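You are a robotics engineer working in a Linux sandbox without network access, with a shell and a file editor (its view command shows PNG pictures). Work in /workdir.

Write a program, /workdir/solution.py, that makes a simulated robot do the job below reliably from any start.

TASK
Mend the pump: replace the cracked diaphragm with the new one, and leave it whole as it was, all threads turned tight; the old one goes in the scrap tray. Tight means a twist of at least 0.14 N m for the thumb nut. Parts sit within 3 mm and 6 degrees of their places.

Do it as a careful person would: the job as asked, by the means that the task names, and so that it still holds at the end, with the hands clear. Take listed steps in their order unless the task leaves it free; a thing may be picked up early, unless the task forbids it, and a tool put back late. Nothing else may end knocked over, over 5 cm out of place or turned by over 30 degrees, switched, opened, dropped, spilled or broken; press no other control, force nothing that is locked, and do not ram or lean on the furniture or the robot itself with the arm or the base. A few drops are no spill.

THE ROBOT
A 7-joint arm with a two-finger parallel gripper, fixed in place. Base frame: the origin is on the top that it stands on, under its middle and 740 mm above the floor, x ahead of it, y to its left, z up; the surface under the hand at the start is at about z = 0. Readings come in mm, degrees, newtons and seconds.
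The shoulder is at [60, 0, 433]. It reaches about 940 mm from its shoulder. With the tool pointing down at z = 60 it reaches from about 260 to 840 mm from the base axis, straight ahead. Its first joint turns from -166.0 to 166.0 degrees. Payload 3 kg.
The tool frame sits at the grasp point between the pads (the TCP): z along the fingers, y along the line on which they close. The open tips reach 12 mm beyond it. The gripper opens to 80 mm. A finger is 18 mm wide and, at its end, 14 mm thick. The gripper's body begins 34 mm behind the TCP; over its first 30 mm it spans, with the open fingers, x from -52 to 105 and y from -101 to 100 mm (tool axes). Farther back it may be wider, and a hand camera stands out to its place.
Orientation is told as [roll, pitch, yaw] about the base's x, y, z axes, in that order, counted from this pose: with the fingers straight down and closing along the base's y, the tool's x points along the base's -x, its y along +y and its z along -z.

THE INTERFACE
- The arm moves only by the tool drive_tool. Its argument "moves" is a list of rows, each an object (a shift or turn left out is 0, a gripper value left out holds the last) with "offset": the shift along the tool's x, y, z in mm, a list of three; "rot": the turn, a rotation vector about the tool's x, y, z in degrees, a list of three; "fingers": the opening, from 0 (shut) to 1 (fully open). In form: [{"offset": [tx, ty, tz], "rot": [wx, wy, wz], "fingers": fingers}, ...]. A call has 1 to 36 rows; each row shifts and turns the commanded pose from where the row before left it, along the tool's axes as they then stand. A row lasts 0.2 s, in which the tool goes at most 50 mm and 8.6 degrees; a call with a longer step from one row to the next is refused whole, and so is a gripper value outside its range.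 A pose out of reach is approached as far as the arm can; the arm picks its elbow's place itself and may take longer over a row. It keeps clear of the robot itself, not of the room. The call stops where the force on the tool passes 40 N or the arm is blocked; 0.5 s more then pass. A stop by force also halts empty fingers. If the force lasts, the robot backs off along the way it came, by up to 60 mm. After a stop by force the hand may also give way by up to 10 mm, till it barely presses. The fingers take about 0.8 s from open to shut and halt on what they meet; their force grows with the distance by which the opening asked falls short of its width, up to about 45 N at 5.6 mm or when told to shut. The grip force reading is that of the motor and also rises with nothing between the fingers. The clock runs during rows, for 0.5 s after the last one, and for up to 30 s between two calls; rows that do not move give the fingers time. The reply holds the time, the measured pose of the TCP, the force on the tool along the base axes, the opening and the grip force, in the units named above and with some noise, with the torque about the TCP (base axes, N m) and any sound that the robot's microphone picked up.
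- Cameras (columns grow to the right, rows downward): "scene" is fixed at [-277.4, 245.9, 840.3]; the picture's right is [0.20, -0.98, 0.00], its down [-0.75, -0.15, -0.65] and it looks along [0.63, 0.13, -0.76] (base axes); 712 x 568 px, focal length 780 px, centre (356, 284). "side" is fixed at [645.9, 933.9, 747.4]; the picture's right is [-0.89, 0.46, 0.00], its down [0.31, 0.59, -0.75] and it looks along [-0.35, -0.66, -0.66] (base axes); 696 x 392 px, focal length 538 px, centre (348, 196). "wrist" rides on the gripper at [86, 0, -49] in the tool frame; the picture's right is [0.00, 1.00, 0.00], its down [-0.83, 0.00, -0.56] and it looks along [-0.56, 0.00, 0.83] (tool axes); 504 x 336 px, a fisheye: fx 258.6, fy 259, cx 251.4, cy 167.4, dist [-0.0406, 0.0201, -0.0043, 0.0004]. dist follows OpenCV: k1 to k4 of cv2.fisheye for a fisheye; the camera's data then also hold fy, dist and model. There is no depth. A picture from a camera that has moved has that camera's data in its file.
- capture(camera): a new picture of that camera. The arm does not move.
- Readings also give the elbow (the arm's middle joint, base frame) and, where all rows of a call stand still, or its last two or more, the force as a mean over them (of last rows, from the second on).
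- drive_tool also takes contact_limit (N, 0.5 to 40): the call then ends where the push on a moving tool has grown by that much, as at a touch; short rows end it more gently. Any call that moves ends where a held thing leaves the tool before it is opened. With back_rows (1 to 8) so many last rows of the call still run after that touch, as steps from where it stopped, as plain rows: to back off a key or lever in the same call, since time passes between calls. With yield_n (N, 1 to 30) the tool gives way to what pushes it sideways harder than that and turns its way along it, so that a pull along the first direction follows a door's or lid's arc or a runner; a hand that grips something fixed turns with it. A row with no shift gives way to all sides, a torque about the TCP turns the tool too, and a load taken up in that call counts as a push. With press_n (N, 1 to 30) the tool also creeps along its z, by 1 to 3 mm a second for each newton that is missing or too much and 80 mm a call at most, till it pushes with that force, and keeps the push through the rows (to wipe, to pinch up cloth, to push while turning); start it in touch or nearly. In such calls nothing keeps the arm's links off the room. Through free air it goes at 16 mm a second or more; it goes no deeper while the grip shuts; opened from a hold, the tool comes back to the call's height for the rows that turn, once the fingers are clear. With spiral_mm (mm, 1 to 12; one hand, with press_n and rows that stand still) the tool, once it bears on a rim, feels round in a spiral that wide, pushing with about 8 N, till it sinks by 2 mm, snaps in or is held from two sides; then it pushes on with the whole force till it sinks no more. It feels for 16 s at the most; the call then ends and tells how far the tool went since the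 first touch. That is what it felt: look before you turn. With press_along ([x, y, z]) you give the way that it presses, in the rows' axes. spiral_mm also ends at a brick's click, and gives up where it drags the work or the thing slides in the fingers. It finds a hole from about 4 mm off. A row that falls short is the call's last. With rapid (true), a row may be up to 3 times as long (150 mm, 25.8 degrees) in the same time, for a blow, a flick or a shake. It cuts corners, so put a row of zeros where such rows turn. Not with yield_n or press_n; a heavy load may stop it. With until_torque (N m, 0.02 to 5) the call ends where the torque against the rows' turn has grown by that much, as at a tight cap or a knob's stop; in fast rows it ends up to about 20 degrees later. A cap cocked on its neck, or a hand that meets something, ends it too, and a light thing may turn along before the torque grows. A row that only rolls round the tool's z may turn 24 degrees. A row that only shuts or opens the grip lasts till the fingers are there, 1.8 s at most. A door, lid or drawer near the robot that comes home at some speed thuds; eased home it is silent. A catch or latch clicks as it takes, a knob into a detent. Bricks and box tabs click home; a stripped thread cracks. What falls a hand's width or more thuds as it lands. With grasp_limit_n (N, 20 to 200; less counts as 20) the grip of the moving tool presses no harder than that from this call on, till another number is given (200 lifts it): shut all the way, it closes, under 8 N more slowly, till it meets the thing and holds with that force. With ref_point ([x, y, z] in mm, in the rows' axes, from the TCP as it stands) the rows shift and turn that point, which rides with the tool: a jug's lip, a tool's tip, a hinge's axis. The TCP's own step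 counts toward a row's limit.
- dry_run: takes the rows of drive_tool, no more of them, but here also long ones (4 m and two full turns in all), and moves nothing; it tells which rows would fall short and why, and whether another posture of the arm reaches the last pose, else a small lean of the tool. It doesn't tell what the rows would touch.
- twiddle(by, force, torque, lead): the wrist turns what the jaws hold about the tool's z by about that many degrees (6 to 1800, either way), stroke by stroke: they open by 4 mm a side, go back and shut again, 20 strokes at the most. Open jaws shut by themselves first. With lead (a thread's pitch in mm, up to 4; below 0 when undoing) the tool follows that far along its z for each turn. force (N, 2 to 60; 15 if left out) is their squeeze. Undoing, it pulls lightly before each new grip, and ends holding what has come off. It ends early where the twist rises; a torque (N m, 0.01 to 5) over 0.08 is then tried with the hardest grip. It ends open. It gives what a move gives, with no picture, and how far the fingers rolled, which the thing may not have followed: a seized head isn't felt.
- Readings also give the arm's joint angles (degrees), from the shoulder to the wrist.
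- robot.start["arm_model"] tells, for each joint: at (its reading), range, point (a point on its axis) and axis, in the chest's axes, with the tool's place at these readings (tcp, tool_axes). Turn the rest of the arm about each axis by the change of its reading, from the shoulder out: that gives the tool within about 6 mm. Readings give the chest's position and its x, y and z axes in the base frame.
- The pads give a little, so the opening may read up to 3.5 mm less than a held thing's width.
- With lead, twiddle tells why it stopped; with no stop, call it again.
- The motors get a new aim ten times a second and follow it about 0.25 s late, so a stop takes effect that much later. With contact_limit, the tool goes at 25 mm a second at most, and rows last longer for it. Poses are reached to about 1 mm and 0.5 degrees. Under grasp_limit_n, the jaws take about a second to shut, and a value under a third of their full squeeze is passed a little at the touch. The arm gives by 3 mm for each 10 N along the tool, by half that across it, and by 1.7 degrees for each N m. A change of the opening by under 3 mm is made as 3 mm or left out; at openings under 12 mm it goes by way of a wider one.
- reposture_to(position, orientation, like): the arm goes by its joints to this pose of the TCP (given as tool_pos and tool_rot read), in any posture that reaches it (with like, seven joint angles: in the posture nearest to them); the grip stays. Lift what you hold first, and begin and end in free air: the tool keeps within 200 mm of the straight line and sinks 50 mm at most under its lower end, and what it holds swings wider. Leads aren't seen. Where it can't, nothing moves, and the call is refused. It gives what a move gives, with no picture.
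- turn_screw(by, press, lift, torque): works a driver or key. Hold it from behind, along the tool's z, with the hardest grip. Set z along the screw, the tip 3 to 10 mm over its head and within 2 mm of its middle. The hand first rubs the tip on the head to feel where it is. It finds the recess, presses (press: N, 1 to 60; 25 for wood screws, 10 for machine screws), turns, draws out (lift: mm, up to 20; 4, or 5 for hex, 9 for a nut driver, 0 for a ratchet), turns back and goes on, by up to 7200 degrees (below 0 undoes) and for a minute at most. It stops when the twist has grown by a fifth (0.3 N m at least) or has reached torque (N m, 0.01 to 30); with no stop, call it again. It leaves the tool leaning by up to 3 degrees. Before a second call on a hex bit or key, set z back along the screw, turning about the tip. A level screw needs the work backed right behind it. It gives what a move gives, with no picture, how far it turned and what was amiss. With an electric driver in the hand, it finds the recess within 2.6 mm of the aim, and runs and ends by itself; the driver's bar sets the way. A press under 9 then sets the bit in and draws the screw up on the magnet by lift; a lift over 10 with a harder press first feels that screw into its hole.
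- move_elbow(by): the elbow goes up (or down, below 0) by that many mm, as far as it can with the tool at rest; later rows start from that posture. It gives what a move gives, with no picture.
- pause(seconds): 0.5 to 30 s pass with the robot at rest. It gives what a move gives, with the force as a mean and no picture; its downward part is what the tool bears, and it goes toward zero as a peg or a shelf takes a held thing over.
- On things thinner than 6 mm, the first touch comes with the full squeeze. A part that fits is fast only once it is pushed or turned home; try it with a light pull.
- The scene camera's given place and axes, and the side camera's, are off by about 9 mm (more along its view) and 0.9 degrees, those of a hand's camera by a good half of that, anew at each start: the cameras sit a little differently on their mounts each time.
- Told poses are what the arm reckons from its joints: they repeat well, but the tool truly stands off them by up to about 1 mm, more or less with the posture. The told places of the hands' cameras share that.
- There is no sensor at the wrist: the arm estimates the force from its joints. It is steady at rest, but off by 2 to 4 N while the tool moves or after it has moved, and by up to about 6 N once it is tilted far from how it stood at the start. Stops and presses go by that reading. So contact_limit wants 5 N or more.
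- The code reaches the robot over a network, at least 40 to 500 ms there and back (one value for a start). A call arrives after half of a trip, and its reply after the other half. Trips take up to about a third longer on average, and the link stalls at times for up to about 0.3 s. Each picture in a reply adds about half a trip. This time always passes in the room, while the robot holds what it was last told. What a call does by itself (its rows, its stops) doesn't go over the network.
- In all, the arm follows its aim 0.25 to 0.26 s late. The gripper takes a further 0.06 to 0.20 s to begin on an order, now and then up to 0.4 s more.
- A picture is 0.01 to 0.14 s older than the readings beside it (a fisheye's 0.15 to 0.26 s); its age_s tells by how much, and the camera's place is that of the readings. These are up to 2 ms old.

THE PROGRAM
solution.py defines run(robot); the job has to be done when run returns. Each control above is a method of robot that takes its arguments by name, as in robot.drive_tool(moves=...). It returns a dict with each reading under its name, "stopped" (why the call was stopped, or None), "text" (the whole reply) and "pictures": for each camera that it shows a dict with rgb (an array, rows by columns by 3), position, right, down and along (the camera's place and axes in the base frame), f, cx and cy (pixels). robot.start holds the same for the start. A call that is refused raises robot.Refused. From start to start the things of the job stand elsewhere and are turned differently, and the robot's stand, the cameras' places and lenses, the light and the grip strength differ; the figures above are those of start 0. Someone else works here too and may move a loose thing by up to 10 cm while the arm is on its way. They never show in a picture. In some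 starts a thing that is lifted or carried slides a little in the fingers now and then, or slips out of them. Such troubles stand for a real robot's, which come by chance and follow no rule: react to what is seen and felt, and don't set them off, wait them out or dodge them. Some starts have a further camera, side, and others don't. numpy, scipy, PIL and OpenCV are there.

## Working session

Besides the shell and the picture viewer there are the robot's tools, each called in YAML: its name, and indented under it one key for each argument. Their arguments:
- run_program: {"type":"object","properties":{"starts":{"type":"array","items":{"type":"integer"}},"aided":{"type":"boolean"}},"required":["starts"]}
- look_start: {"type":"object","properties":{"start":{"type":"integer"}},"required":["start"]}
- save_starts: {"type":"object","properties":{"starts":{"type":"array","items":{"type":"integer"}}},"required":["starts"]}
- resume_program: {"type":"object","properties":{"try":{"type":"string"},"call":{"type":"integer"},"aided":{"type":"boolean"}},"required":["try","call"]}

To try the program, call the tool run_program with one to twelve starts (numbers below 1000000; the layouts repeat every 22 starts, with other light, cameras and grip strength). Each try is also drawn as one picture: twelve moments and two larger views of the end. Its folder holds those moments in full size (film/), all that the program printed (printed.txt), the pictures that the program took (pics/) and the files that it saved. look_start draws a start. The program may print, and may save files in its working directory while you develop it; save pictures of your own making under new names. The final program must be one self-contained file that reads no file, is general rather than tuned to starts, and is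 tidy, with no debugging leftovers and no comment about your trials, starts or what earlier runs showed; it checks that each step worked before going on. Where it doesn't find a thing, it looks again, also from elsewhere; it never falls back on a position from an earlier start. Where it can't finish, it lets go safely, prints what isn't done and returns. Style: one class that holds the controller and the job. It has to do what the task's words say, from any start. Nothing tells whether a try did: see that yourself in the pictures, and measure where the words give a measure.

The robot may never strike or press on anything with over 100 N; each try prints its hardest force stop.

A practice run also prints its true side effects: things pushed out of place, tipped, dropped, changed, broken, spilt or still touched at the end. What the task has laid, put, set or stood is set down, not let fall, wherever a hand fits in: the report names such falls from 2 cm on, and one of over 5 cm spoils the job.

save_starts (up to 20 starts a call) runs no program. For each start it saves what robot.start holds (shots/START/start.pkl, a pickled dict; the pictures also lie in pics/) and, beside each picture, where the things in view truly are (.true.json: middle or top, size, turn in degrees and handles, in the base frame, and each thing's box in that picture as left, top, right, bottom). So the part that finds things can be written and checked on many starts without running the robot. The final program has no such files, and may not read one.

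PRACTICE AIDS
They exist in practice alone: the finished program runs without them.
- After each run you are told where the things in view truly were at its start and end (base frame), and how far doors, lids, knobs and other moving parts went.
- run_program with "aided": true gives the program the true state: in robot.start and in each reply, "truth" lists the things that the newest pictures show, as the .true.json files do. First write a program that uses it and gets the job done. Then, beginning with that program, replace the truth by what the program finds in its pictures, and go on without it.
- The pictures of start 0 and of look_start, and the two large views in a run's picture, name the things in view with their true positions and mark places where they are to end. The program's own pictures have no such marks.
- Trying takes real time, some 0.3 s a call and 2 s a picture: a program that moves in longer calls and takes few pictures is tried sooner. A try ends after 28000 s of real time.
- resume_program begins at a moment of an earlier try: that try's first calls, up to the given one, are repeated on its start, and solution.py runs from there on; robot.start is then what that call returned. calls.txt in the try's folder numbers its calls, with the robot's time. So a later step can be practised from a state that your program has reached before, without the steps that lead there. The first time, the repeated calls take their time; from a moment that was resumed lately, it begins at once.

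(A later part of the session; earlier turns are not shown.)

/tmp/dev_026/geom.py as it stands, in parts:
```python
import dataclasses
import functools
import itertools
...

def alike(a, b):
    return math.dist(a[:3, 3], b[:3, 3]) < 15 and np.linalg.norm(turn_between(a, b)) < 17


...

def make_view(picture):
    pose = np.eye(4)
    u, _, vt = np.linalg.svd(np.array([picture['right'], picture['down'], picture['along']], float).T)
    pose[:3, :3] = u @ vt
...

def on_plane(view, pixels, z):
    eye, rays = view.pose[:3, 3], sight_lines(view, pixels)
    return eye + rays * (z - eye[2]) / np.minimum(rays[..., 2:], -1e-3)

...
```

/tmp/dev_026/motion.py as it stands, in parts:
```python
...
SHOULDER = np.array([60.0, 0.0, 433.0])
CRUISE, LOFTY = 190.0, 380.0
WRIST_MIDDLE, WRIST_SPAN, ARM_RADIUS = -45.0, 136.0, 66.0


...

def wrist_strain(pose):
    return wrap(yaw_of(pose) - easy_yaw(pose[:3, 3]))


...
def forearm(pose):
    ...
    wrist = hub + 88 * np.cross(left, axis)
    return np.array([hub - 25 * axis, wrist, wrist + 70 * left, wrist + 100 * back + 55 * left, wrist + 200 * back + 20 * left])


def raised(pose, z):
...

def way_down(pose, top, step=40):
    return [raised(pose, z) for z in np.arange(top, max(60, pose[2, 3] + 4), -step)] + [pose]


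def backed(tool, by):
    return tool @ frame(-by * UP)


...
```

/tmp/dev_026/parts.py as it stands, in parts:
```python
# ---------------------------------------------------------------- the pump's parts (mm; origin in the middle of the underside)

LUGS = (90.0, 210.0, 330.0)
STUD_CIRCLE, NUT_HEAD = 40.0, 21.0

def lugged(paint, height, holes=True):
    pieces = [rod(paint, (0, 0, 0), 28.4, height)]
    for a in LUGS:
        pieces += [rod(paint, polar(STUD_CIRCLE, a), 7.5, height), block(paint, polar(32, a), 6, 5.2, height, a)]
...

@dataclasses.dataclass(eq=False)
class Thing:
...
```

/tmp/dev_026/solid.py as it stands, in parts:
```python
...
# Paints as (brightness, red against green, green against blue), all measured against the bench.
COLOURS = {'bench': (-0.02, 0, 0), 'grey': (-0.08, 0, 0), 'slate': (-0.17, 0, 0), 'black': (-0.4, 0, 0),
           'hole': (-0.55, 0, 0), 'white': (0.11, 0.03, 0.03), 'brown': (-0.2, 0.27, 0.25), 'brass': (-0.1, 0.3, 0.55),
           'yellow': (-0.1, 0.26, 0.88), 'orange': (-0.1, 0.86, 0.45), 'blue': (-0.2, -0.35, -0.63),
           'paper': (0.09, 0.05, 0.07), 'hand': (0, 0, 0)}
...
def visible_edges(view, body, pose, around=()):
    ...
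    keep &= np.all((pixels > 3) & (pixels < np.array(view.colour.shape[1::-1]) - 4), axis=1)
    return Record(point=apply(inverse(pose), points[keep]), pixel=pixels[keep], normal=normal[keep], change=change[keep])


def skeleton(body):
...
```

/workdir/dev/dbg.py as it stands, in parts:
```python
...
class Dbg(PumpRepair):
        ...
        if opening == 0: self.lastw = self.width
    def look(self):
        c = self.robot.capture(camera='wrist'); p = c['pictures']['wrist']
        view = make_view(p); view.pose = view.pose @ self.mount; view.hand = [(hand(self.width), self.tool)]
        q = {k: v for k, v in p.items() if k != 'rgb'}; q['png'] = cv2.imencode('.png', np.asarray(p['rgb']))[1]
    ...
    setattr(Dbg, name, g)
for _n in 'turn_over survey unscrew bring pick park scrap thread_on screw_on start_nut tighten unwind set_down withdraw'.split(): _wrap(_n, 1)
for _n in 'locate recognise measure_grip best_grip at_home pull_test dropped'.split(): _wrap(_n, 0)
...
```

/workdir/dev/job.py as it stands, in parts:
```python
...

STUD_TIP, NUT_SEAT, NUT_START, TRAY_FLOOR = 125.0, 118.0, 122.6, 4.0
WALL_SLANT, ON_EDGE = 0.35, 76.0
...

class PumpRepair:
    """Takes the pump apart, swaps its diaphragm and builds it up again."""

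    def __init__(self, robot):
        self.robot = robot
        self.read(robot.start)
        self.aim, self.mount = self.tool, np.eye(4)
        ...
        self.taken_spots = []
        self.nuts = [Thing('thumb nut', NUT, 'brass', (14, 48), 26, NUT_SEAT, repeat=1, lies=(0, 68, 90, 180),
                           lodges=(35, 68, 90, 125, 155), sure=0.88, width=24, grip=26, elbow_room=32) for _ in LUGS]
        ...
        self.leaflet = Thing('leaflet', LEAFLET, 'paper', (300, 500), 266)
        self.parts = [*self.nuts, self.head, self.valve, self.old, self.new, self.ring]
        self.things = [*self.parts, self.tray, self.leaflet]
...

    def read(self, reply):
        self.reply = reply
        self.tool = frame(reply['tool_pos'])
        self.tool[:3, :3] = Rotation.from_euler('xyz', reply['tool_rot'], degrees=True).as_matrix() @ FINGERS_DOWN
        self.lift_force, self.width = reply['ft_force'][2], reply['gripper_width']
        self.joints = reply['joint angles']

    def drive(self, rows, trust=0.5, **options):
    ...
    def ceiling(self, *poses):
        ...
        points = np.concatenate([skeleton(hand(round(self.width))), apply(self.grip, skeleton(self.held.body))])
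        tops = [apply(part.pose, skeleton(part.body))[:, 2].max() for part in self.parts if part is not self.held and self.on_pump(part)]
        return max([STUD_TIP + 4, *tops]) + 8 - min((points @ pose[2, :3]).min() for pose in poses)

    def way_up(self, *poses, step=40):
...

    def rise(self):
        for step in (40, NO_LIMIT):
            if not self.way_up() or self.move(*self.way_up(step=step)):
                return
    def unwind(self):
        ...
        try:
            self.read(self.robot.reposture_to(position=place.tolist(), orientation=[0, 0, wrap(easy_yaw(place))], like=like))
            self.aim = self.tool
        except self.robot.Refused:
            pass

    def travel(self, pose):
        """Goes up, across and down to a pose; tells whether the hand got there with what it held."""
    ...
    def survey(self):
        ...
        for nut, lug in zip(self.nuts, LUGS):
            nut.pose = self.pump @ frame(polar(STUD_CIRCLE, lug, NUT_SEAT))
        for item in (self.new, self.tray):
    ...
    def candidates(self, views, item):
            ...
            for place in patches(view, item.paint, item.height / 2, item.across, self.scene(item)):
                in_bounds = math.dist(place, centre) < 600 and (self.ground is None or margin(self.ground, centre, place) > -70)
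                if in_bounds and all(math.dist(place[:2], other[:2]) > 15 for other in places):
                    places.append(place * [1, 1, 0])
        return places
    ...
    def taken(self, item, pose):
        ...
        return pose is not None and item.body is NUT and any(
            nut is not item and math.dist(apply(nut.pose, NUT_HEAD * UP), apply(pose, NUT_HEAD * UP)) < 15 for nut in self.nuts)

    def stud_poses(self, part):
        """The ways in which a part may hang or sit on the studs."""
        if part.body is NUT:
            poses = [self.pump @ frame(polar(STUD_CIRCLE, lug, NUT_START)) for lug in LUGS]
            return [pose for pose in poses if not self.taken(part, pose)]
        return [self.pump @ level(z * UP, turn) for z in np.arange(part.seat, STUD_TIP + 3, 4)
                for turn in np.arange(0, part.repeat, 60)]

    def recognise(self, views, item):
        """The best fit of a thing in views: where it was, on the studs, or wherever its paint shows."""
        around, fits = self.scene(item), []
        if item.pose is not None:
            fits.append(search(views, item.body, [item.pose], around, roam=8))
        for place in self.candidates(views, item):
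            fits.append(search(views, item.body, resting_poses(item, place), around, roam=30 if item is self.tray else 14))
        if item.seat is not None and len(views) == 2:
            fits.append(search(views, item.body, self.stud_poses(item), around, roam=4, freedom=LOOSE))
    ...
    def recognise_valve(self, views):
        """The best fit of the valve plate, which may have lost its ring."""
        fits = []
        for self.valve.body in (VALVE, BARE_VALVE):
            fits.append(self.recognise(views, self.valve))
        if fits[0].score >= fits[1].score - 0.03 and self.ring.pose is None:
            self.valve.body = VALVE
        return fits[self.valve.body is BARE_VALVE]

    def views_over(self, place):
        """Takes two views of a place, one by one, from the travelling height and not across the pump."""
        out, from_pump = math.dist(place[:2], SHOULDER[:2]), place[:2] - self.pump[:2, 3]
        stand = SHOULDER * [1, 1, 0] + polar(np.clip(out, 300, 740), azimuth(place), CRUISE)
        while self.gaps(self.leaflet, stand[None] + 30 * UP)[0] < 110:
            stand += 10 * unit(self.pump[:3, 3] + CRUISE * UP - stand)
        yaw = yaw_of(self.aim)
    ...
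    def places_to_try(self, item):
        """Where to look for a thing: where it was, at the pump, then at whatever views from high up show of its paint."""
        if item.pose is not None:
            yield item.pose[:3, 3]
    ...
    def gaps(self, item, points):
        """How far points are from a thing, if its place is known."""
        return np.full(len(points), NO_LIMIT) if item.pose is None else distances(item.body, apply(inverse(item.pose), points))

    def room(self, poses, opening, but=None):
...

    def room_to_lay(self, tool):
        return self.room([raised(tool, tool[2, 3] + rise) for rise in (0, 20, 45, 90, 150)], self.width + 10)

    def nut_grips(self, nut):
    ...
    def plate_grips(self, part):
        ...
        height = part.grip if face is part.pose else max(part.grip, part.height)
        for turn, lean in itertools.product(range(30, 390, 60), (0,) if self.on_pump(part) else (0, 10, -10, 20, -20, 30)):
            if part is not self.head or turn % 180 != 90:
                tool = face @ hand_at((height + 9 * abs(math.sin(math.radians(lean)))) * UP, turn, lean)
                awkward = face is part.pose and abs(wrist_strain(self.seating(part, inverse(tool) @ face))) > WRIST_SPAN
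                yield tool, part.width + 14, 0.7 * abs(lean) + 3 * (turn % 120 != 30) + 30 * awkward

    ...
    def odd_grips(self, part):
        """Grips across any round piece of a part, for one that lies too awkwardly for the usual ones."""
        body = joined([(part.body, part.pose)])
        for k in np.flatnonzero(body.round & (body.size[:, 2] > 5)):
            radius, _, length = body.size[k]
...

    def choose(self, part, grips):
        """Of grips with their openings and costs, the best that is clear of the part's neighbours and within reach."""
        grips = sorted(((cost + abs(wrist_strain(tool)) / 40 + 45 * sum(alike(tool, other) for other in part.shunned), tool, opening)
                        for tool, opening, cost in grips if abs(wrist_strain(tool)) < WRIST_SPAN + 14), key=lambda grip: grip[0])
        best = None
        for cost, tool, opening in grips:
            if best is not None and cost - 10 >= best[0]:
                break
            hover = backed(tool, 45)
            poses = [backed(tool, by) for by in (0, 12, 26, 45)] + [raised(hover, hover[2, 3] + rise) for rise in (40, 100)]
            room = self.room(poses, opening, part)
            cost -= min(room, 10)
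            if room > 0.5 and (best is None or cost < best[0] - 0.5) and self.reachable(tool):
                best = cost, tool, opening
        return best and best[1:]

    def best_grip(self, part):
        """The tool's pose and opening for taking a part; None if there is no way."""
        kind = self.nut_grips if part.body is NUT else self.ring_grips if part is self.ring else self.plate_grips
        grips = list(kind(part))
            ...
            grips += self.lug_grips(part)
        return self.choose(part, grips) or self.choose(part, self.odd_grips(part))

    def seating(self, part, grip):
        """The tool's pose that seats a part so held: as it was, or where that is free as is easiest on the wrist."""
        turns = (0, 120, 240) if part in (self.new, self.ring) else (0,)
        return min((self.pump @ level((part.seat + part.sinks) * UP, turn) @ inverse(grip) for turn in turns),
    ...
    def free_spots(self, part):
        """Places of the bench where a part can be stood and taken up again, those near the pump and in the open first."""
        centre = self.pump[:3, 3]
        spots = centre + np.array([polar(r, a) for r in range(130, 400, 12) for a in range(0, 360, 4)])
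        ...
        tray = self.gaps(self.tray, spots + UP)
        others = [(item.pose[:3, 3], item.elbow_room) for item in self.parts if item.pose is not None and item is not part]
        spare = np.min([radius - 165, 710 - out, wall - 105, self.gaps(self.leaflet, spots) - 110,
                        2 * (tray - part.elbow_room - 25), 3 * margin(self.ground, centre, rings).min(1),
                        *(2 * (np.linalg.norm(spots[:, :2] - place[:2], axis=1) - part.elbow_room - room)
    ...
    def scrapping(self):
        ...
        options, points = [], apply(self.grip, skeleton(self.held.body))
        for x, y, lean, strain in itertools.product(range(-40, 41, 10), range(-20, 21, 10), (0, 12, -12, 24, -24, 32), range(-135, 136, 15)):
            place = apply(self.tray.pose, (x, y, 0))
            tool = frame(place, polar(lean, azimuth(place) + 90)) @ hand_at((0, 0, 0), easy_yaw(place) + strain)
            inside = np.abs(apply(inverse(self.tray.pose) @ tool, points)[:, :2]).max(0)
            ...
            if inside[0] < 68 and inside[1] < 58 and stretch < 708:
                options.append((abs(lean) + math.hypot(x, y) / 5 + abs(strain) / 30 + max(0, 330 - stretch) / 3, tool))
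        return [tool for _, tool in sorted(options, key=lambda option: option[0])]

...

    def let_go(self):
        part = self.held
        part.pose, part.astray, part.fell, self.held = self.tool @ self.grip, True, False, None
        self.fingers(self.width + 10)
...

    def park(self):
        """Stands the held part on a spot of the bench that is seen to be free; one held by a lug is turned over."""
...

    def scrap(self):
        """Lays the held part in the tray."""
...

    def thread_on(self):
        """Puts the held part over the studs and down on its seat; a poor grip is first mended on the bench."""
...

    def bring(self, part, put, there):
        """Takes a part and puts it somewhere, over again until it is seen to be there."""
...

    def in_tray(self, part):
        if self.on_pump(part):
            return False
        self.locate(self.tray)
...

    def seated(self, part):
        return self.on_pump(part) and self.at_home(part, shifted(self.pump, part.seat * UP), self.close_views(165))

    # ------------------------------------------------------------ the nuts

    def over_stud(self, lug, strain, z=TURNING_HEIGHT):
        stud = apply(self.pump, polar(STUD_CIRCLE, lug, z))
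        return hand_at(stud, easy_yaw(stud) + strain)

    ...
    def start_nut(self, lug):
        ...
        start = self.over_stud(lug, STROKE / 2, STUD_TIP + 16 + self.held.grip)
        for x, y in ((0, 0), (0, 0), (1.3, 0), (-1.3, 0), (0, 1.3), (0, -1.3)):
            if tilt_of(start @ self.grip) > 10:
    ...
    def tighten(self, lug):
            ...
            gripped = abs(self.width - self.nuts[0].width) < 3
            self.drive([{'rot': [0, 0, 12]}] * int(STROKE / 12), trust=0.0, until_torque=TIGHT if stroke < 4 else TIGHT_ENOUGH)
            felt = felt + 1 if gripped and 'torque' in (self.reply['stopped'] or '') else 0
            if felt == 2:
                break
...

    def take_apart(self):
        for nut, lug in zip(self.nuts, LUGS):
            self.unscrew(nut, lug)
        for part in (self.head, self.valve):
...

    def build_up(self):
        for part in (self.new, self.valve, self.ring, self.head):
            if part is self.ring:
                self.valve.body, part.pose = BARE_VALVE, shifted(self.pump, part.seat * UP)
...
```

```bash
cd /workdir && rm -rf /tmp/dev_031 && cp -r dev /tmp/dev_031; awk 'length>120 {print FILENAME":"FNR": "length}' dev/geom.py dev/solid.py dev/parts.py dev/sight.py dev/motion.py dev/job.py | wc -l; python3 -c "import pyflakes" ; python3 -c "import pycodestyle"; cat /tmp/ed.py; cat dev/odd.py; ls runs | tail -20
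```

```text
26
def sub(f,a,b):
    f='/workdir/dev/'+f; s=open(f).read(); assert s.count(a)==1,(f,a[:60],s.count(a)); open(f,'w').write(s.replace(a,b))
def between(f,a,b,new):
    f='/workdir/dev/'+f; s=open(f).read(); assert s.count(a)==1,(f,a,s.count(a)); i=s.index(a); k=s.index(b,i) if b else len(s); open(f,'w').write(s[:i]+new+s[k:])
"""irregular events of runs: odd.py PREFIX"""
import sys,glob,re,collections
for r in sorted(glob.glob(f'/workdir/runs/{sys.argv[1]}*')):
    L=open(r+'/log.txt').read().splitlines(); c=collections.Counter(l.split()[1] for l in L if len(l.split())>1)
    dry=open(r+'/calls.txt').read().count('dry_run')
    print('==',r.split('/')[-1],'picks',c['pick'],'parks',c['park'],'unwind',c['unwind'],'recog',c['recognise='],'dry',dry,'|',open(r+'/printed.txt').read().strip()[:70])
    for l in L:
        if re.search(r'SHORT|dropped|CLUMSY|SOUND|(pick|grip|down|nut|tighten)= False|at_home.*False|blocked|passed|Error|File',l) or (' ! ' in l and not re.search('F changed|torque g|held thing',l)): print('  ',re.sub(' +',' ',l)[:120])
026_start28
026_start31
026_start32
026_start40
027_start44
027_start45
027_start46
027_start48
027_start50
027_start52
027_start54
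027_start56
027_start58
027_start60
027_start63
027_start65
028_start54
029_start54
030_start63
031_start65Traceback (most recent call last):
  File "<string>", line 1, in <module>
    import pyflakes
ModuleNotFoundError: No module named 'pyflakes'
Traceback (most recent call last):
  File "<string>", line 1, in <module>
    import pycodestyle
ModuleNotFoundError: No module named 'pycodestyle'
```

View /workdir/start0/pics/000_scene.png

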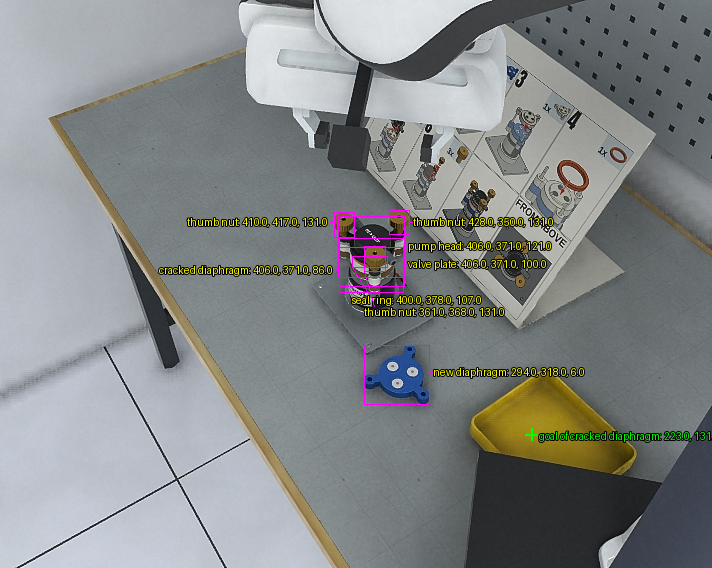

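```bash
cd /workdir && cat > /tmp/tidy1.py <<'EOF'
import sys; sys.path.insert(0,'/tmp')
from ed import sub, between
# ---- geom
sub('geom.py', "import dataclasses\nimport functools", '''"""Mends a diaphragm pump: thumb nuts, head and valve plate off, the diaphragm swapped, all built up and made tight.

Things are found by fitting simple solids to the edges in the cameras' pictures. Each handling step is checked by
sight or by feel and is done over if it failed. Lengths are in mm, angles in degrees, poses 4 x 4 in the base frame.
"""
import functools''')
sub('geom.py', '''def alike(a, b):
''', '''def alike(a, b):
    """Tells whether two poses are about the same."""
''')
sub('geom.py', '''def make_view(picture):
''', '''def make_view(picture):
    """A picture with its camera's pose and lens."""
''')
sub('geom.py', '''def on_plane(view, pixels, z):
''', '''def on_plane(view, pixels, z):
    """Where the lines of sight through pixels meet a height."""
''')
# ---- solid
sub('solid.py', '''COLOURS = {'bench': (-0.02, 0, 0), 'grey': (-0.08, 0, 0), 'slate': (-0.17, 0, 0), 'black': (-0.4, 0, 0),
           'hole': (-0.55, 0, 0), 'white': (0.11, 0.03, 0.03), 'brown': (-0.2, 0.27, 0.25), 'brass': (-0.1, 0.3, 0.55),
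''', '''# No edges are expected against the paint 'hand', which also stands for whatever has no telling colour.
COLOURS = {'bench': (-0.02, 0, 0), 'grey': (-0.08, 0, 0), 'slate': (-0.17, 0, 0), 'black': (-0.4, 0, 0),
           'hole': (-0.55, 0, 0), 'white': (0.11, 0.03, 0.03), 'brown': (-0.2, 0.27, 0.25), 'brass': (-0.1, 0.3, 0.55),
''')
sub('solid.py', '''    return Record(point=apply(inverse(pose), points[keep]), pixel=pixels[keep], normal=normal[keep], change=change[keep])
''', '''    return Record(point=apply(inverse(pose), points[keep]), pixel=pixels[keep], normal=normal[keep],
                  change=change[keep])
''')
# ---- parts
sub('parts.py', "# ---------------------------------------------------------------- the pump's parts (mm; origin in the middle of the underside)\n\nLUGS",
    "# ---------------------------------------------------------------- the things, each with its origin amid its underside\n\nLUGS")
sub('parts.py', '''def lugged(paint, height, holes=True):
''', '''def lugged(paint, height, holes=True):
    """The pieces of a round plate with a lug for each stud."""
''')
between('parts.py', '@dataclasses.dataclass(eq=False)', None, '''def thing(name, body, paint, across, height, **traits):
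    """Something loose on the bench, and what is known of where it is.

    The paint is that of the patch that gives it away, and across is the least and the most width of that patch.
    """
    usual = dict(
        seat=None,                      # the height of its underside in the whole pump
        repeat=120.0,                   # the turn after which it looks the same
        lies=(0, 180),                  # the tilts at which it comes to rest on a top
        lodges=(18, 38, 60, 142, 162),  # further tilts, on or against other things
        sure=0.72,                      # the score of a fit that needs no second look
        width=56.0,                     # between the fingers
        grip=14.2,                      # the height of the TCP over its underside
        sinks=0.0,                      # how far it drops into its seat once let go
        elbow_room=57.0)                # the radius of bench that it needs
    state = dict(
        pose=None,
        astray=False,                   # its pose is no more than a guess
        fell=False,                     # it has left the hand without being set down
        shunned=[])                     # grips that have failed
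    return Record(name=name, body=body, paint=paint, across=across, height=height, **{**usual, **traits}, **state)


''')
# ---- sight
sub('sight.py', '''ON_A_TOP = (30, 30, 0, 0, 0, 30)
''', '''# How far a fit is likely to shift and turn a pose, along and about the base's axes.
ON_A_TOP = (30, 30, 0, 0, 0, 30)
''')
sub('sight.py', '''    return [(m, 2 * math.sqrt(area / math.pi)) for m, area in zip(middles[1:], stats[1:, cv2.CC_STAT_AREA]) if area >= 12]
''', '''    areas = stats[1:, cv2.CC_STAT_AREA]
    return [(middle, 2 * math.sqrt(area / math.pi)) for middle, area in zip(middles[1:], areas) if area >= 12]
''')
sub('sight.py', '''        if (math.dist(p, q) < across[1] / 4 and -10 < p[2] < 175
                and all(sized(view, p, width, (0.7 * across[0], across[1])) for view, (_, width) in zip(views, pair))):
''', '''        if (math.dist(p, q) < across[1] / 4 and -10 < p[2] < 175
                and all(sized(view, p, width, (0.7 * across[0], across[1])) for view, (_, width) in zip(views, pair))):
''')
sub('sight.py', '''    return best_of(fit(views, body, pose, around, freedom, roam=6 * (len(views) - 1)) for _, pose in ranked[:4 * len(views)])
''', '''    return best_of(fit(views, body, pose, around, freedom, roam=6 * (len(views) - 1))
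                   for _, pose in ranked[:4 * len(views)])
''')
sub('sight.py', '''    return [ndimage.median_filter(limit, 9, mode='wrap') for limit in (radii[first], np.where(low, NO_LIMIT, radii[first]))]
''', '''    limits = radii[first], np.where(low, NO_LIMIT, radii[first])
    return [ndimage.median_filter(limit, 9, mode='wrap') for limit in limits]
''')
sub('sight.py', '''    turns = [(tip, 0, 0) for tip in {0, 180} & {*item.lies}] + [polar(tip, way) for tip in item.lodges for way in range(0, 360, 45)]
    return [frame(middle, turn) @ level(-item.height / 2 * UP, spin) for turn in turns for spin in np.arange(0, item.repeat, 24)]
''', '''    turns = [(tip, 0, 0) for tip in item.lies if tip % 180 == 0]
    turns += [polar(tip, way) for tip in item.lodges for way in range(0, 360, 45)]
    return [frame(middle, turn) @ level(-item.height / 2 * UP, spin)
            for turn in turns for spin in np.arange(0, item.repeat, 24)]
''')
# ---- motion
sub('motion.py', '''    return np.array([hub - 25 * axis, wrist, wrist + 70 * left, wrist + 100 * back + 55 * left, wrist + 200 * back + 20 * left])
''', '''    return np.array([hub - 25 * axis, wrist, wrist + 70 * left, wrist + 100 * back + 55 * left,
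                     wrist + 200 * back + 20 * left])
''')
sub('motion.py', '''CRUISE, LOFTY = 190.0, 380.0
WRIST_MIDDLE, WRIST_SPAN, ARM_RADIUS = -45.0, 136.0, 66.0
''', '''CRUISE, LOFTY = 190.0, 380.0            # heights of the TCP for crossing the bench and for looking over it
WRIST_MIDDLE, WRIST_SPAN = -45.0, 136.0  # the middle of the last joint's range, and how far it goes either way
ARM_RADIUS = 66.0
''')
sub('motion.py', '''def wrist_strain(pose):
''', '''def wrist_strain(pose):
    """How far from the middle of its range a pose puts the last joint."""
''')
sub('motion.py', '''def way_down(pose, top, step=40):
''', '''def way_down(pose, top, step=40):
    """Poses from a height down to a pose."""
''')
sub('motion.py', '''def backed(tool, by):
''', '''def backed(tool, by):
    """The tool's pose, drawn back along its fingers."""
''')
EOF
python3 /tmp/tidy1.py && sed -i 's/^CRUISE, LOFTY = 190.0, 380.0            #/CRUISE, LOFTY = 190.0, 380.0             #/' dev/motion.py && awk 'length>120 {print FILENAME":"FNR": "length}' dev/geom.py dev/solid.py dev/parts.py dev/sight.py dev/motion.py; tail -5 dev/sight.py; tail -4 dev/motion.py | cat -A | cut -c1-80; grep -n "Thing\|lift_force" dev/*.py | grep -v "^dev/job"
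```

```text
    if abs(after[2] - before[2]) < 1.5:
        after[2] = before[2]
    return level(after, spin) @ frame(-before)


    return [{'rot': [0, 0, by / count], 'offset': [0, 0, lead * by / count / 360
$
$
$
dev/dbg.py:58:        if name == 'pull_test': more = f"F {self.lift_force} z {self.tool[2,3]}"
dev/geom.py:3:Things are found by fitting simple solids to the edges in the cameras' pictures. Each handling step is checked by
```

```bash
cd /workdir && cat > /tmp/tidy2.py <<'EOF'
import sys; sys.path.insert(0,'/tmp')
from ed import sub, between
J='job.py'
between(J, 'STUD_TIP, NUT_SEAT', '\n\nclass PumpRepair', '''STUD_TIP = 125.0
NUT_SEAT, NUT_START = 118.0, 122.6  # the heights of a nut's underside, run down and at the start of its thread
TURNING_HEIGHT = 147.3              # of the TCP round a nut, with the fingertips clear of the head
STROKE, STROKES, PITCH = 264.0, 8, 0.8
TIGHT, TIGHT_ENOUGH = 0.23, 0.17    # N m; the lesser is for fingers that slip on the nut
TRAY_FLOOR = 4.0
WALL_SLANT = 0.35                   # how an unknown tall thing is taken to lean away
ON_EDGE = 76.0                      # the tool's lean for standing a plate on edge
LIKELY = 0.5                        # the least score of a fit that is believed
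TRIES = 12
''')
between(J, "        self.nuts = [Thing(", "        self.parts = [", '''        self.nuts = [thing('thumb nut', NUT, 'brass', (14, 48), 26, seat=NUT_SEAT, repeat=1, lies=(0, 68, 90, 180),
                           lodges=(35, 68, 90, 125, 155), sure=0.88, width=24, grip=26, elbow_room=32) for _ in LUGS]
        self.head = thing('pump head', HEAD, 'black', (35, 95), 23, seat=109, repeat=360, grip=13.5)
        self.ring = thing('seal ring', RING, 'orange', (18, 60), 4.6, seat=104, repeat=1, lies=(0,),
                          lodges=(18, 38, 60), width=6, grip=12.7, sinks=3.5, elbow_room=45)
        self.valve = thing('valve plate', VALVE, 'white', (22, 80), 16.5, seat=92)
        self.old = thing('cracked diaphragm', OLD, 'brown', (35, 90), 12, seat=80)
        self.new = thing('new diaphragm', NEW, 'blue', (35, 90), 12, seat=80)
        self.tray = thing('scrap tray', TRAY, 'yellow', (70, 230), 28, repeat=180, lies=(0,))
        self.leaflet = thing('leaflet', LEAFLET, 'paper', (300, 500), 266)
''')
sub(J, '''    def read(self, reply):
        self.reply = reply
''', '''    def read(self, reply):
        """Takes in the readings of a reply."""
        self.reply = reply
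''')
sub(J, '''        self.lift_force, self.width = reply['ft_force'][2], reply['gripper_width']
        self.joints = reply['joint angles']
''', '''        self.width, self.joints = reply['gripper_width'], reply['joint angles']
''')
sub(J, '''        tops = [apply(part.pose, skeleton(part.body))[:, 2].max() for part in self.parts if part is not self.held and self.on_pump(part)]
''', '''        tops = [apply(part.pose, skeleton(part.body))[:, 2].max()
                for part in self.parts if part is not self.held and self.on_pump(part)]
''')
sub(J, '''    def rise(self):
''', '''    def rise(self):
        """Goes up to the height for crossing the bench."""
''')
sub(J, '''        try:
            self.read(self.robot.reposture_to(position=place.tolist(), orientation=[0, 0, wrap(easy_yaw(place))], like=like))
            self.aim = self.tool
        except self.robot.Refused:
            pass
''', '''        with contextlib.suppress(self.robot.Refused):
            self.read(self.robot.reposture_to(position=place.tolist(), orientation=[0, 0, wrap(easy_yaw(place))],
                                              like=like))
            self.aim = self.tool
''')
sub('geom.py', 'import functools\n', 'import contextlib\nimport functools\n')
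sub(J, '''    def look(self):
''', '''    def look(self):
        """A view from the hand's camera."""
''')
sub(J, '''                in_bounds = math.dist(place, centre) < 600 and (self.ground is None or margin(self.ground, centre, place) > -70)
                if in_bounds and all(math.dist(place[:2], other[:2]) > 15 for other in places):
''', '''                on_bench = self.ground is None or margin(self.ground, centre, place) > -70
                fresh = all(math.dist(place[:2], other[:2]) > 15 for other in places)
                if on_bench and fresh and math.dist(place, centre) < 600:
''')
sub(J, '''            nut is not item and math.dist(apply(nut.pose, NUT_HEAD * UP), apply(pose, NUT_HEAD * UP)) < 15 for nut in self.nuts)
''', '''            math.dist(apply(nut.pose, NUT_HEAD * UP), apply(pose, NUT_HEAD * UP)) < 15
            for nut in self.nuts if nut is not item)
''')
sub(J, '''        for place in self.candidates(views, item):
            fits.append(search(views, item.body, resting_poses(item, place), around, roam=30 if item is self.tray else 14))
''', '''        roam = 30 if item is self.tray else 14
        for place in self.candidates(views, item):
            fits.append(search(views, item.body, resting_poses(item, place), around, roam))
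''')
sub(J, '''        fits = []
        for self.valve.body in (VALVE, BARE_VALVE):
            fits.append(self.recognise(views, self.valve))
        if fits[0].score >= fits[1].score - 0.03 and self.ring.pose is None:
            self.valve.body = VALVE
        return fits[self.valve.body is BARE_VALVE]
''', '''        self.valve.body = VALVE
        whole = self.recognise(views, self.valve)
        self.valve.body = BARE_VALVE
        bare = self.recognise(views, self.valve)
        if whole.score < bare.score - 0.03 or self.ring.pose is not None:
            return bare
        self.valve.body = VALVE
        return whole
''')
sub(J, '''        """Where to look for a thing: where it was, at the pump, then at whatever views from high up show of its paint."""
''', '''        """Where to look for a thing: where it was, at the pump, then wherever views from high up show its paint."""
''')
sub(J, '''        return np.full(len(points), NO_LIMIT) if item.pose is None else distances(item.body, apply(inverse(item.pose), points))
''', '''        if item.pose is None:
            return np.full(len(points), NO_LIMIT)
        return distances(item.body, apply(inverse(item.pose), points))
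''')
sub(J, '''    def room_to_lay(self, tool):
''', '''    def room_to_lay(self, tool):
        """How near the hand comes to anything on its way down to a pose where it opens."""
''')
sub(J, '''        for turn, lean in itertools.product(range(30, 390, 60), (0,) if self.on_pump(part) else (0, 10, -10, 20, -20, 30)):
            if part is not self.head or turn % 180 != 90:
                tool = face @ hand_at((height + 9 * abs(math.sin(math.radians(lean)))) * UP, turn, lean)
                awkward = face is part.pose and abs(wrist_strain(self.seating(part, inverse(tool) @ face))) > WRIST_SPAN
''', '''        leans = (0,) if self.on_pump(part) else (0, 10, -10, 20, -20, 30)
        for turn, lean in itertools.product(range(30, 390, 60), leans):
            if part is not self.head or turn % 180 != 90:
                tool = face @ hand_at((height + 9 * abs(math.sin(math.radians(lean)))) * UP, turn, lean)
                seated = self.seating(part, inverse(tool) @ face)
                awkward = face is part.pose and abs(wrist_strain(seated)) > WRIST_SPAN
''')
between(J, "        body = joined([(part.body, part.pose)])\n        for k in np.flatnonzero(body.round", "    def choose(", '''        body, points = joined([(part.body, part.pose)]), apply(part.pose, skeleton(part.body))
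        for k in np.flatnonzero(body.round & (body.size[:, 2] > 5)):
            radius, _, length = body.size[k]
            middle, jaws = apply(body.pose[k], length / 2 * UP), hand(round(2 * radius + 4))
            for turn, lean, depth in itertools.product(range(0, 360, 30), (0, 14, -14, 28, -28, 42), (6, 9, 12)):
                across = body.pose[k, :3, :3] @ polar(1, turn)
                slope = math.degrees(math.asin(np.clip(across[2], -1, 1)))
                tool = hand_at(middle, bearing(across) - 90) @ frame(turn=(-slope, 0, 0))
                tool = backed(tool @ frame(turn=(0, lean, 0)), depth)
                if abs(slope) < 40 and distances(jaws, apply(inverse(tool), points)).min() > 1:
                    yield tool, 2 * radius + 12, abs(slope) + 0.5 * abs(lean) + depth - radius / 2

''')
between(J, "    def choose(", "    def best_grip(", '''    def choose(self, part, grips):
        """Of grips with their openings and costs, the best that is clear of the part's neighbours and within reach."""
        ranked, best = [], None
        for tool, opening, cost in grips:
            strain, failures = abs(wrist_strain(tool)), sum(alike(tool, other) for other in part.shunned)
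            if strain < WRIST_SPAN + 14:
                ranked.append((cost + strain / 40 + 45 * failures, tool, opening))
        for cost, tool, opening in sorted(ranked, key=lambda grip: grip[0]):
            if best is not None and cost - 10 >= best[0]:
                break
            poses = [backed(tool, by) for by in (0, 12, 26, 45)]
            poses += [raised(poses[-1], poses[-1][2, 3] + rise) for rise in (40, 100)]
            room = self.room(poses, opening, part)
            cost -= min(room, 10)
            if room > 0.5 and (best is None or cost < best[0] - 0.5) and self.reachable(tool):
                best = cost, tool, opening
        return best and best[1:]

''')
between(J, "        kind = self.nut_grips if", "        return self.choose(part, grips) or", '''        if part.body is NUT:
            grips = self.nut_grips(part)
        elif part is self.ring:
            grips = self.ring_grips(part)
        else:
            grips = list(self.plate_grips(part))
            if part is not self.old and tilt_of(part.pose) > 150 and not self.on_pump(part):
                grips += self.lug_grips(part)
''')
sub(J, "if part in (self.new, self.ring) else (0,)", "if part is self.new or part is self.ring else (0,)")
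sub(J, '''        """Places of the bench where a part can be stood and taken up again, those near the pump and in the open first."""
''', '''        """Places of the bench where a part can be stood and taken up again, the near and open ones first."""
''')
sub(J, '''        others = [(item.pose[:3, 3], item.elbow_room) for item in self.parts if item.pose is not None and item is not part]
''', '''        others = [(item.pose[:3, 3], item.elbow_room)
                  for item in self.parts if item.pose is not None and item is not part]
''')
sub(J, '''        for x, y, lean, strain in itertools.product(range(-40, 41, 10), range(-20, 21, 10), (0, 12, -12, 24, -24, 32), range(-135, 136, 15)):
''', '''        for x, y, lean, strain in itertools.product(range(-40, 41, 10), range(-20, 21, 10), (0, 12, -12, 24, -24, 32),
                                                    range(-135, 136, 15)):
''')
sub(J, '''                options.append((abs(lean) + math.hypot(x, y) / 5 + abs(strain) / 30 + max(0, 330 - stretch) / 3, tool))
''', '''                cost = abs(lean) + math.hypot(x, y) / 5 + abs(strain) / 30 + max(0, 330 - stretch) / 3
                options.append((cost, tool))
''')
sub(J, '''    def let_go(self):
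''', '''    def let_go(self):
        """Opens the fingers and leaves the held part where it is."""
''')
between(J, "    def park(self):", "    def scrap(self):", '''    def looks_free(self, spot, radius):
        """Tells whether the bench round a spot shows nothing dark or coloured."""
        disc = spot + np.array([polar(r * radius, a) for r in (0.2, 0.45, 0.7, 0.9) for a in range(0, 360, 15)])
        colour, shown = bench_colours(self.look(), disc, self.scene())
        return np.sum(shown & ((colour[:, 0] < -0.3) | (np.abs(colour[:, 1:]).max(1) > 0.2))) < 3

    def park(self):
        """Stands the held part on a spot of the bench that is seen to be free; one held by a lug is turned over."""
        self.measure_grip()
        while self.held is not None:
            part = self.held
            by_lug = self.width < part.width - 30 and tilt_of(self.grip) < 20 and self.grip[0, 3] < -35
            spot, tool = self.tipping() if by_lug else self.standing()
            over = hand_at(spot, yaw_of(tool)) if by_lug else tool
            if self.travel(raised(over, max(self.ceiling(over), 150))) and self.looks_free(spot, part.elbow_room):
                if by_lug:
                    self.turn_over(tool)
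                else:
                    self.set_down(tool, 0)
            if self.held is not None:
                self.taken_spots.append((spot, 25.0))

''')
between(J, "    def thread_on(self):", "    def bring(", '''    def slide_down(self, tool, clear):
        """Lowers the held part over the studs to a pose of the tool; if it sticks on the way, draws it back up."""
        for above in (clear + 2, clear - 3):
            self.move(shifted(tool, above * UP), step=4, trust=0.7)
        if self.dropped():
            return
        if self.feel(shifted(tool, (clear - 14) * UP), 8, step=1.5):
            self.feel(shifted(tool, -5 * UP), 12)
        if self.dropped():
            return
        if self.tool[2, 3] < tool[2, 3] + 2.2:
            part = self.held
            self.let_go()
            part.astray = False
        else:
            self.feel(shifted(self.aim, (tool[2, 3] + clear + 4 - self.aim[2, 3]) * UP), 25)
            self.dropped()

    def thread_on(self):
        """Puts the held part over the studs and down on its seat; a poor grip is first mended on the bench."""
        part = self.held
        clear, seen = STUD_TIP + 7 - part.seat, self.measure_grip()
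        tool = self.seating(part, self.grip)
        if seen and self.width >= part.width - 15 and tilt_of(tool) >= 176 and abs(wrist_strain(tool)) <= WRIST_SPAN + 14:
            if not self.travel(shifted(tool, (clear + 10) * UP)):
                return
            for x, y, turn in PLATE_NUDGES:
                if not self.measure_grip() or self.room([self.seating(part, self.grip)], self.width + 10) < 0.3:
                    break
                nudge = self.pump @ level((x, y, 0), turn) @ inverse(self.pump)
                self.slide_down(nudge @ self.seating(part, self.grip), clear)
                if self.held is None:
                    return
        self.park()

''')
sub(J, "        if seen and self.width >= part.width - 15 and tilt_of(tool) >= 176 and abs(wrist_strain(tool)) <= WRIST_SPAN + 14:\n",
       "        if seen and self.width > part.width - 15 and tilt_of(tool) > 176 and abs(wrist_strain(tool)) < WRIST_SPAN + 14:\n")
sub(J, "TRIES = 12\n", '''TRIES = 12
# Shifts, and for plates turns, by which a part that does not go on is offered again.
NUT_NUDGES = ((0, 0), (0, 0), (1.3, 0), (-1.3, 0), (0, 1.3), (0, -1.3))
PLATE_NUDGES = ((0, 0, 0), (0, 0, 0), (1.2, 0, 0), (-1.2, 0, 0), (0, 1.2, 0), (0, -1.2, 0), (0, 0, 1.6), (0, 0, -1.6))
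''')
sub(J, "for x, y in ((0, 0), (0, 0), (1.3, 0), (-1.3, 0), (0, 1.3), (0, -1.3)):", "for x, y in NUT_NUDGES:")
sub(J, '''    def in_tray(self, part):
''', '''    def in_tray(self, part):
        """Tells whether a part lies in the tray; one that fell in is laid in again if the hand can take it."""
''')
sub(J, '''    def seated(self, part):
''', '''    def seated(self, part):
        """Tells whether a part is seen to sit in its place in the pump."""
''')
sub(J, '''    def over_stud(self, lug, strain, z=TURNING_HEIGHT):
''', '''    def over_stud(self, lug, strain, z=TURNING_HEIGHT):
        """The tool's pose on a stud's axis, with the last joint so far from the middle of its range."""
''')
sub(J, '''            self.drive([{'rot': [0, 0, 12]}] * int(STROKE / 12), trust=0.0, until_torque=TIGHT if stroke < 4 else TIGHT_ENOUGH)
''', '''            self.drive([{'rot': [0, 0, 12]}] * int(STROKE / 12), trust=0.0,
                       until_torque=TIGHT if stroke < 4 else TIGHT_ENOUGH)
''')
sub(J, '''    def take_apart(self):
''', '''    def take_apart(self):
        """Takes off the nuts, the head and the valve plate with its ring, and stands them on the bench."""
''')
sub(J, '''    def build_up(self):
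''', '''    def build_up(self):
        """Seats the parts from the bottom up; the ring rides on the valve plate and is fetched only if it came off."""
''')
sub(J, '''    def fasten(self):
''', '''    def fasten(self):
        """Runs all nuts down, then tightens them; one that is not felt tight and seen low is fitted anew."""
''')
sub(J, '''            loose = [(nut, lug) for (nut, lug), felt in zip(loose, tight)
                     if not (felt and self.at_home(nut, self.pump @ frame(polar(STUD_CIRCLE, lug, NUT_SEAT)), views))]
''', '''            loose = [(nut, lug) for (nut, lug), felt in zip(loose, tight)
                     if not (felt and self.at_home(nut, self.on_thread(lug, NUT_SEAT), views))]
''')
s=open('/workdir/dev/job.py').read()
s=s.replace("self.pump @ frame(polar(STUD_CIRCLE, lug, NUT_SEAT))","self.on_thread(lug, NUT_SEAT)").replace("self.pump @ frame(polar(STUD_CIRCLE, lug, NUT_START))","self.on_thread(lug, NUT_START)")
open('/workdir/dev/job.py','w').write(s)
sub(J, '''    def over_stud(self''', '''    def on_thread(self, lug, z):
        """The pose of a nut on a stud."""
        return self.pump @ frame(polar(STUD_CIRCLE, lug, z))

    def over_stud(self''')
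between(J, "    def withdraw(self):", None, '''    def withdraw(self):
        """Puts down whatever is held, at worst right under the hand, and takes the hand clear."""
        if self.held is not None:
            with contextlib.suppress(*self.troubles):
                self.park()
        if self.held is not None:
            self.feel(self.lowered(self.aim, -3), 6)
            self.let_go()
        self.fingers(max(self.width, 40))
        self.rise()
        self.move(shifted(self.aim, max(0.0, 280 - self.aim[2, 3]) * UP))

    def work(self):
        """Does the steps in their order and tells how it went."""
        steps = [('find the pump', self.survey), ('take the pump apart', self.take_apart),
                 ('lay the cracked diaphragm in the scrap tray', self.scrap_old),
                 ('fit the new diaphragm, the valve plate and the head', self.build_up),
                 ('turn the thumb nuts tight', self.fasten)]
        try:
            while steps:
                steps[0][1]()
                steps.pop(0)
            print('The pump is mended.')
        except self.troubles as trouble:
            print(f'Stopped: {trouble}. Not done: ' + '; '.join(name for name, _ in steps) + '.')
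        self.withdraw()
''')
sub(J, '''        self.robot = robot
''', '''        self.robot, self.troubles = robot, (RuntimeError, ValueError, robot.Refused)
''')
sub('dbg.py', 'f"F {self.lift_force} z', 'f"F {self.reply[\'ft_force\'][2]} z')
sub('dbg.py', "'turn_over survey", "'turn_over survey")
EOF
python3 /tmp/tidy2.py && sh dev/build.sh && awk 'length>120 {print FILENAME":"FNR": "length}' solution.py; wc solution.py; sed -n 1,40p dev/sh.py; cat dev/res.py; grep -n "^# ---" -B3 -A2 solution.py | head -80
```

```text
 1662 10308 83187 solution.py
"""offline access to dbg shots: view(run,i), job(run,i)"""
import sys,pickle,cv2,numpy as np
sys.path.insert(0,'/workdir'); sys.path.insert(0,'/workdir/dev')
import solution as S
from solution import *
from mont import mont
from tools import load
np.set_printoptions(precision=2,suppress=True,linewidth=160)
_c={}
def shots(run):
    if run not in _c: _c[run]=pickle.load(open(f'/workdir/runs/{run}/shots.pkl','rb'))
    return _c[run]
def view(run,i):
    s=shots(run)[i]; p=dict(s['pic']); p['rgb']=cv2.imdecode(p['png'],1); v=make_view(p); v.rgb=p['rgb']
    v.pose=v.pose@s['mount']; v.hand=[(hand(s['w']),s['tool'])]; v.s=s; return v
class R:
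    def dry_run(s,moves): return dict(text='ok')
def job(run,i):
    s=shots(run)[i]; r=R(); r.start=load(0)[0]; j=S.PumpRepair(r); j.pump=s['pump']; j.mount=s['mount']; j.tool=j.aim=s['tool']; j.width=s['w']
    for t,p in zip(j.things if 'names' in s else [t for t in j.things if t is not j.ring],s['poses']): t.pose=p
    if s.get('bare'): j.valve.body=BARE_VALVE
    j.held=None if s['held'] is None else j.things[s['held']]; j.grip=s['grip']; j.look=lambda:view(run,i)
    j.ground,j.walls=s.get('limits') or (np.full(360,400.),np.full(360,1e3)); return j
def desc(p): return None if p is None else f"{p[:3,3].round(1)} yaw {yaw_of(p):.1f} tilt {tilt_of(p):.1f}"
def show(v,body,pose,around=(),sc=4,margin=12):
    im=cv2.resize((255*(v.rgb/255.)**.7).astype(np.uint8),None,fx=sc,fy=sc,interpolation=cv2.INTER_CUBIC)
    e=visible_edges(v,body,pose,around); f=lambda u:(int(round((u[0]+.5)*sc-.5)),int(round((u[1]+.5)*sc-.5)))
    if not len(e.pixel): return im[:10,:10]
    t,c=trace(v,e,3)
    for u,w,k in zip(e.pixel,t,c):
        if k>.3: cv2.circle(im,f(w),1,(255,0,0),-1)
        cv2.circle(im,f(u),1,(0,255,0) if k>.3 else (0,200,255),-1)
    a=np.maximum(e.pixel.min(0)-margin,0).astype(int)*sc; b=(e.pixel.max(0)+margin).astype(int)*sc
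    return im[a[1]:b[1],a[0]:b[0]].copy()
if __name__=='__main__':
    run=sys.argv[1]; sc=float(sys.argv[3]); crop=eval(sys.argv[5]) if len(sys.argv)>5 else None; ims=[]
    for i in eval(sys.argv[2]):
        v=view(run,i); im=v.rgb if not crop else v.rgb[crop[1]:crop[3],crop[0]:crop[2]]
        im=cv2.resize(im,None,fx=sc,fy=sc,interpolation=cv2.INTER_CUBIC); cv2.putText(im,f"{i} {v.s['tag']}",(5,20),0,0.6,(255,255,0),2); ims.append(im)
    mont(ims,int(sys.argv[4]),'/workdir/v/m.png')
"""res.py 'python body' RUN:SHOT ... -> appends a resume harness to solution.py; the state is chosen by the robot's time"""
import sys,pickle,textwrap
body=sys.argv[1]; L=lambda x: None if x is None else x.round(4).tolist(); sts=[]
for a in sys.argv[2:]:
    run,i=a.split(':'); s=pickle.load(open(f'/workdir/runs/{run}/shots.pkl','rb'))[int(i)]
    sts.append(dict(t=float(s['tag'][:-1]),pump=L(s['pump']),mount=L(s['mount']),poses=[L(p) for p in s['poses']],limits=[L(x) for x in s['limits']],bare=s.get('bare')))
open('/workdir/solution.py','a').write(f'''
_STS = {sts!r}
def _work(self):
    _ST = min(_STS, key=lambda s: abs(s['t'] - self.reply['time']))
    A = lambda x: None if x is None else np.array(x)
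    self.pump, self.mount = A(_ST['pump']), A(_ST['mount']); self.ground, self.walls = map(A, _ST['limits'])
    for t, p in zip(self.things, _ST['poses']): t.pose = A(p)
    if _ST['bare']: self.valve.body = BARE_VALVE
    try:
{textwrap.indent(body,"        ")}
    except RuntimeError as e: print(e)
    self.withdraw()
Dbg.work = _work
''')
17-from scipy.spatial.distance import cdist
18-from scipy.spatial.transform import Rotation
19-
20:# ---------------------------------------------------------------- poses
21-
22-UP = np.array([0.0, 0.0, 1.0])
--
95-    return math.dist(a[:3, 3], b[:3, 3]) < 15 and np.linalg.norm(turn_between(a, b)) < 17
96-
97-
98:# ---------------------------------------------------------------- cameras
99-
100-def colour_of(rgb):
--
167-    return out.reshape((-1,) + image.shape[2:])[:count].reshape(np.shape(pixels)[:-1] + image.shape[2:])
168-
169-
170:# ---------------------------------------------------------------- solids
171-
172-# Paints as (brightness, red against green, green against blue), all measured against the bench.
--
301-    return np.maximum(across, np.maximum(-q[..., 2], q[..., 2] - body.size[:, 2])).min(1)
302-
303-
304:# ---------------------------------------------------------------- the things, each with its origin amid its underside
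305-
306-LUGS = (90.0, 210.0, 330.0)
--
376-    return Record(name=name, body=body, paint=paint, across=across, height=height, **{**usual, **traits}, **state)
377-
378-
379:# ---------------------------------------------------------------- finding solids in pictures
380-
381-# How far a fit is likely to shift and turn a pose, along and about the base's axes.
--
650-    return level(after, spin) @ frame(-before)
651-
652-
653:# ---------------------------------------------------------------- ways for the hand
654-
655-SHOULDER = np.array([60.0, 0.0, 433.0])
--
730-
731-
732-
733:# ---------------------------------------------------------------- the job
734-
735-STUD_TIP = 125.0
```

```bash
cd /workdir && python3 - <<'EOF'
s=open('dev/motion.py').read().rstrip('\n')+'\n\n\n'; open('dev/motion.py','w').write(s)
s=open('dev/job.py').read().lstrip('\n'); open('dev/job.py','w').write(s)
EOF
sh dev/build.sh dev && grep -n "^CLUMSY" solution.py
```

```text
1661:CLUMSY = 0.0
```

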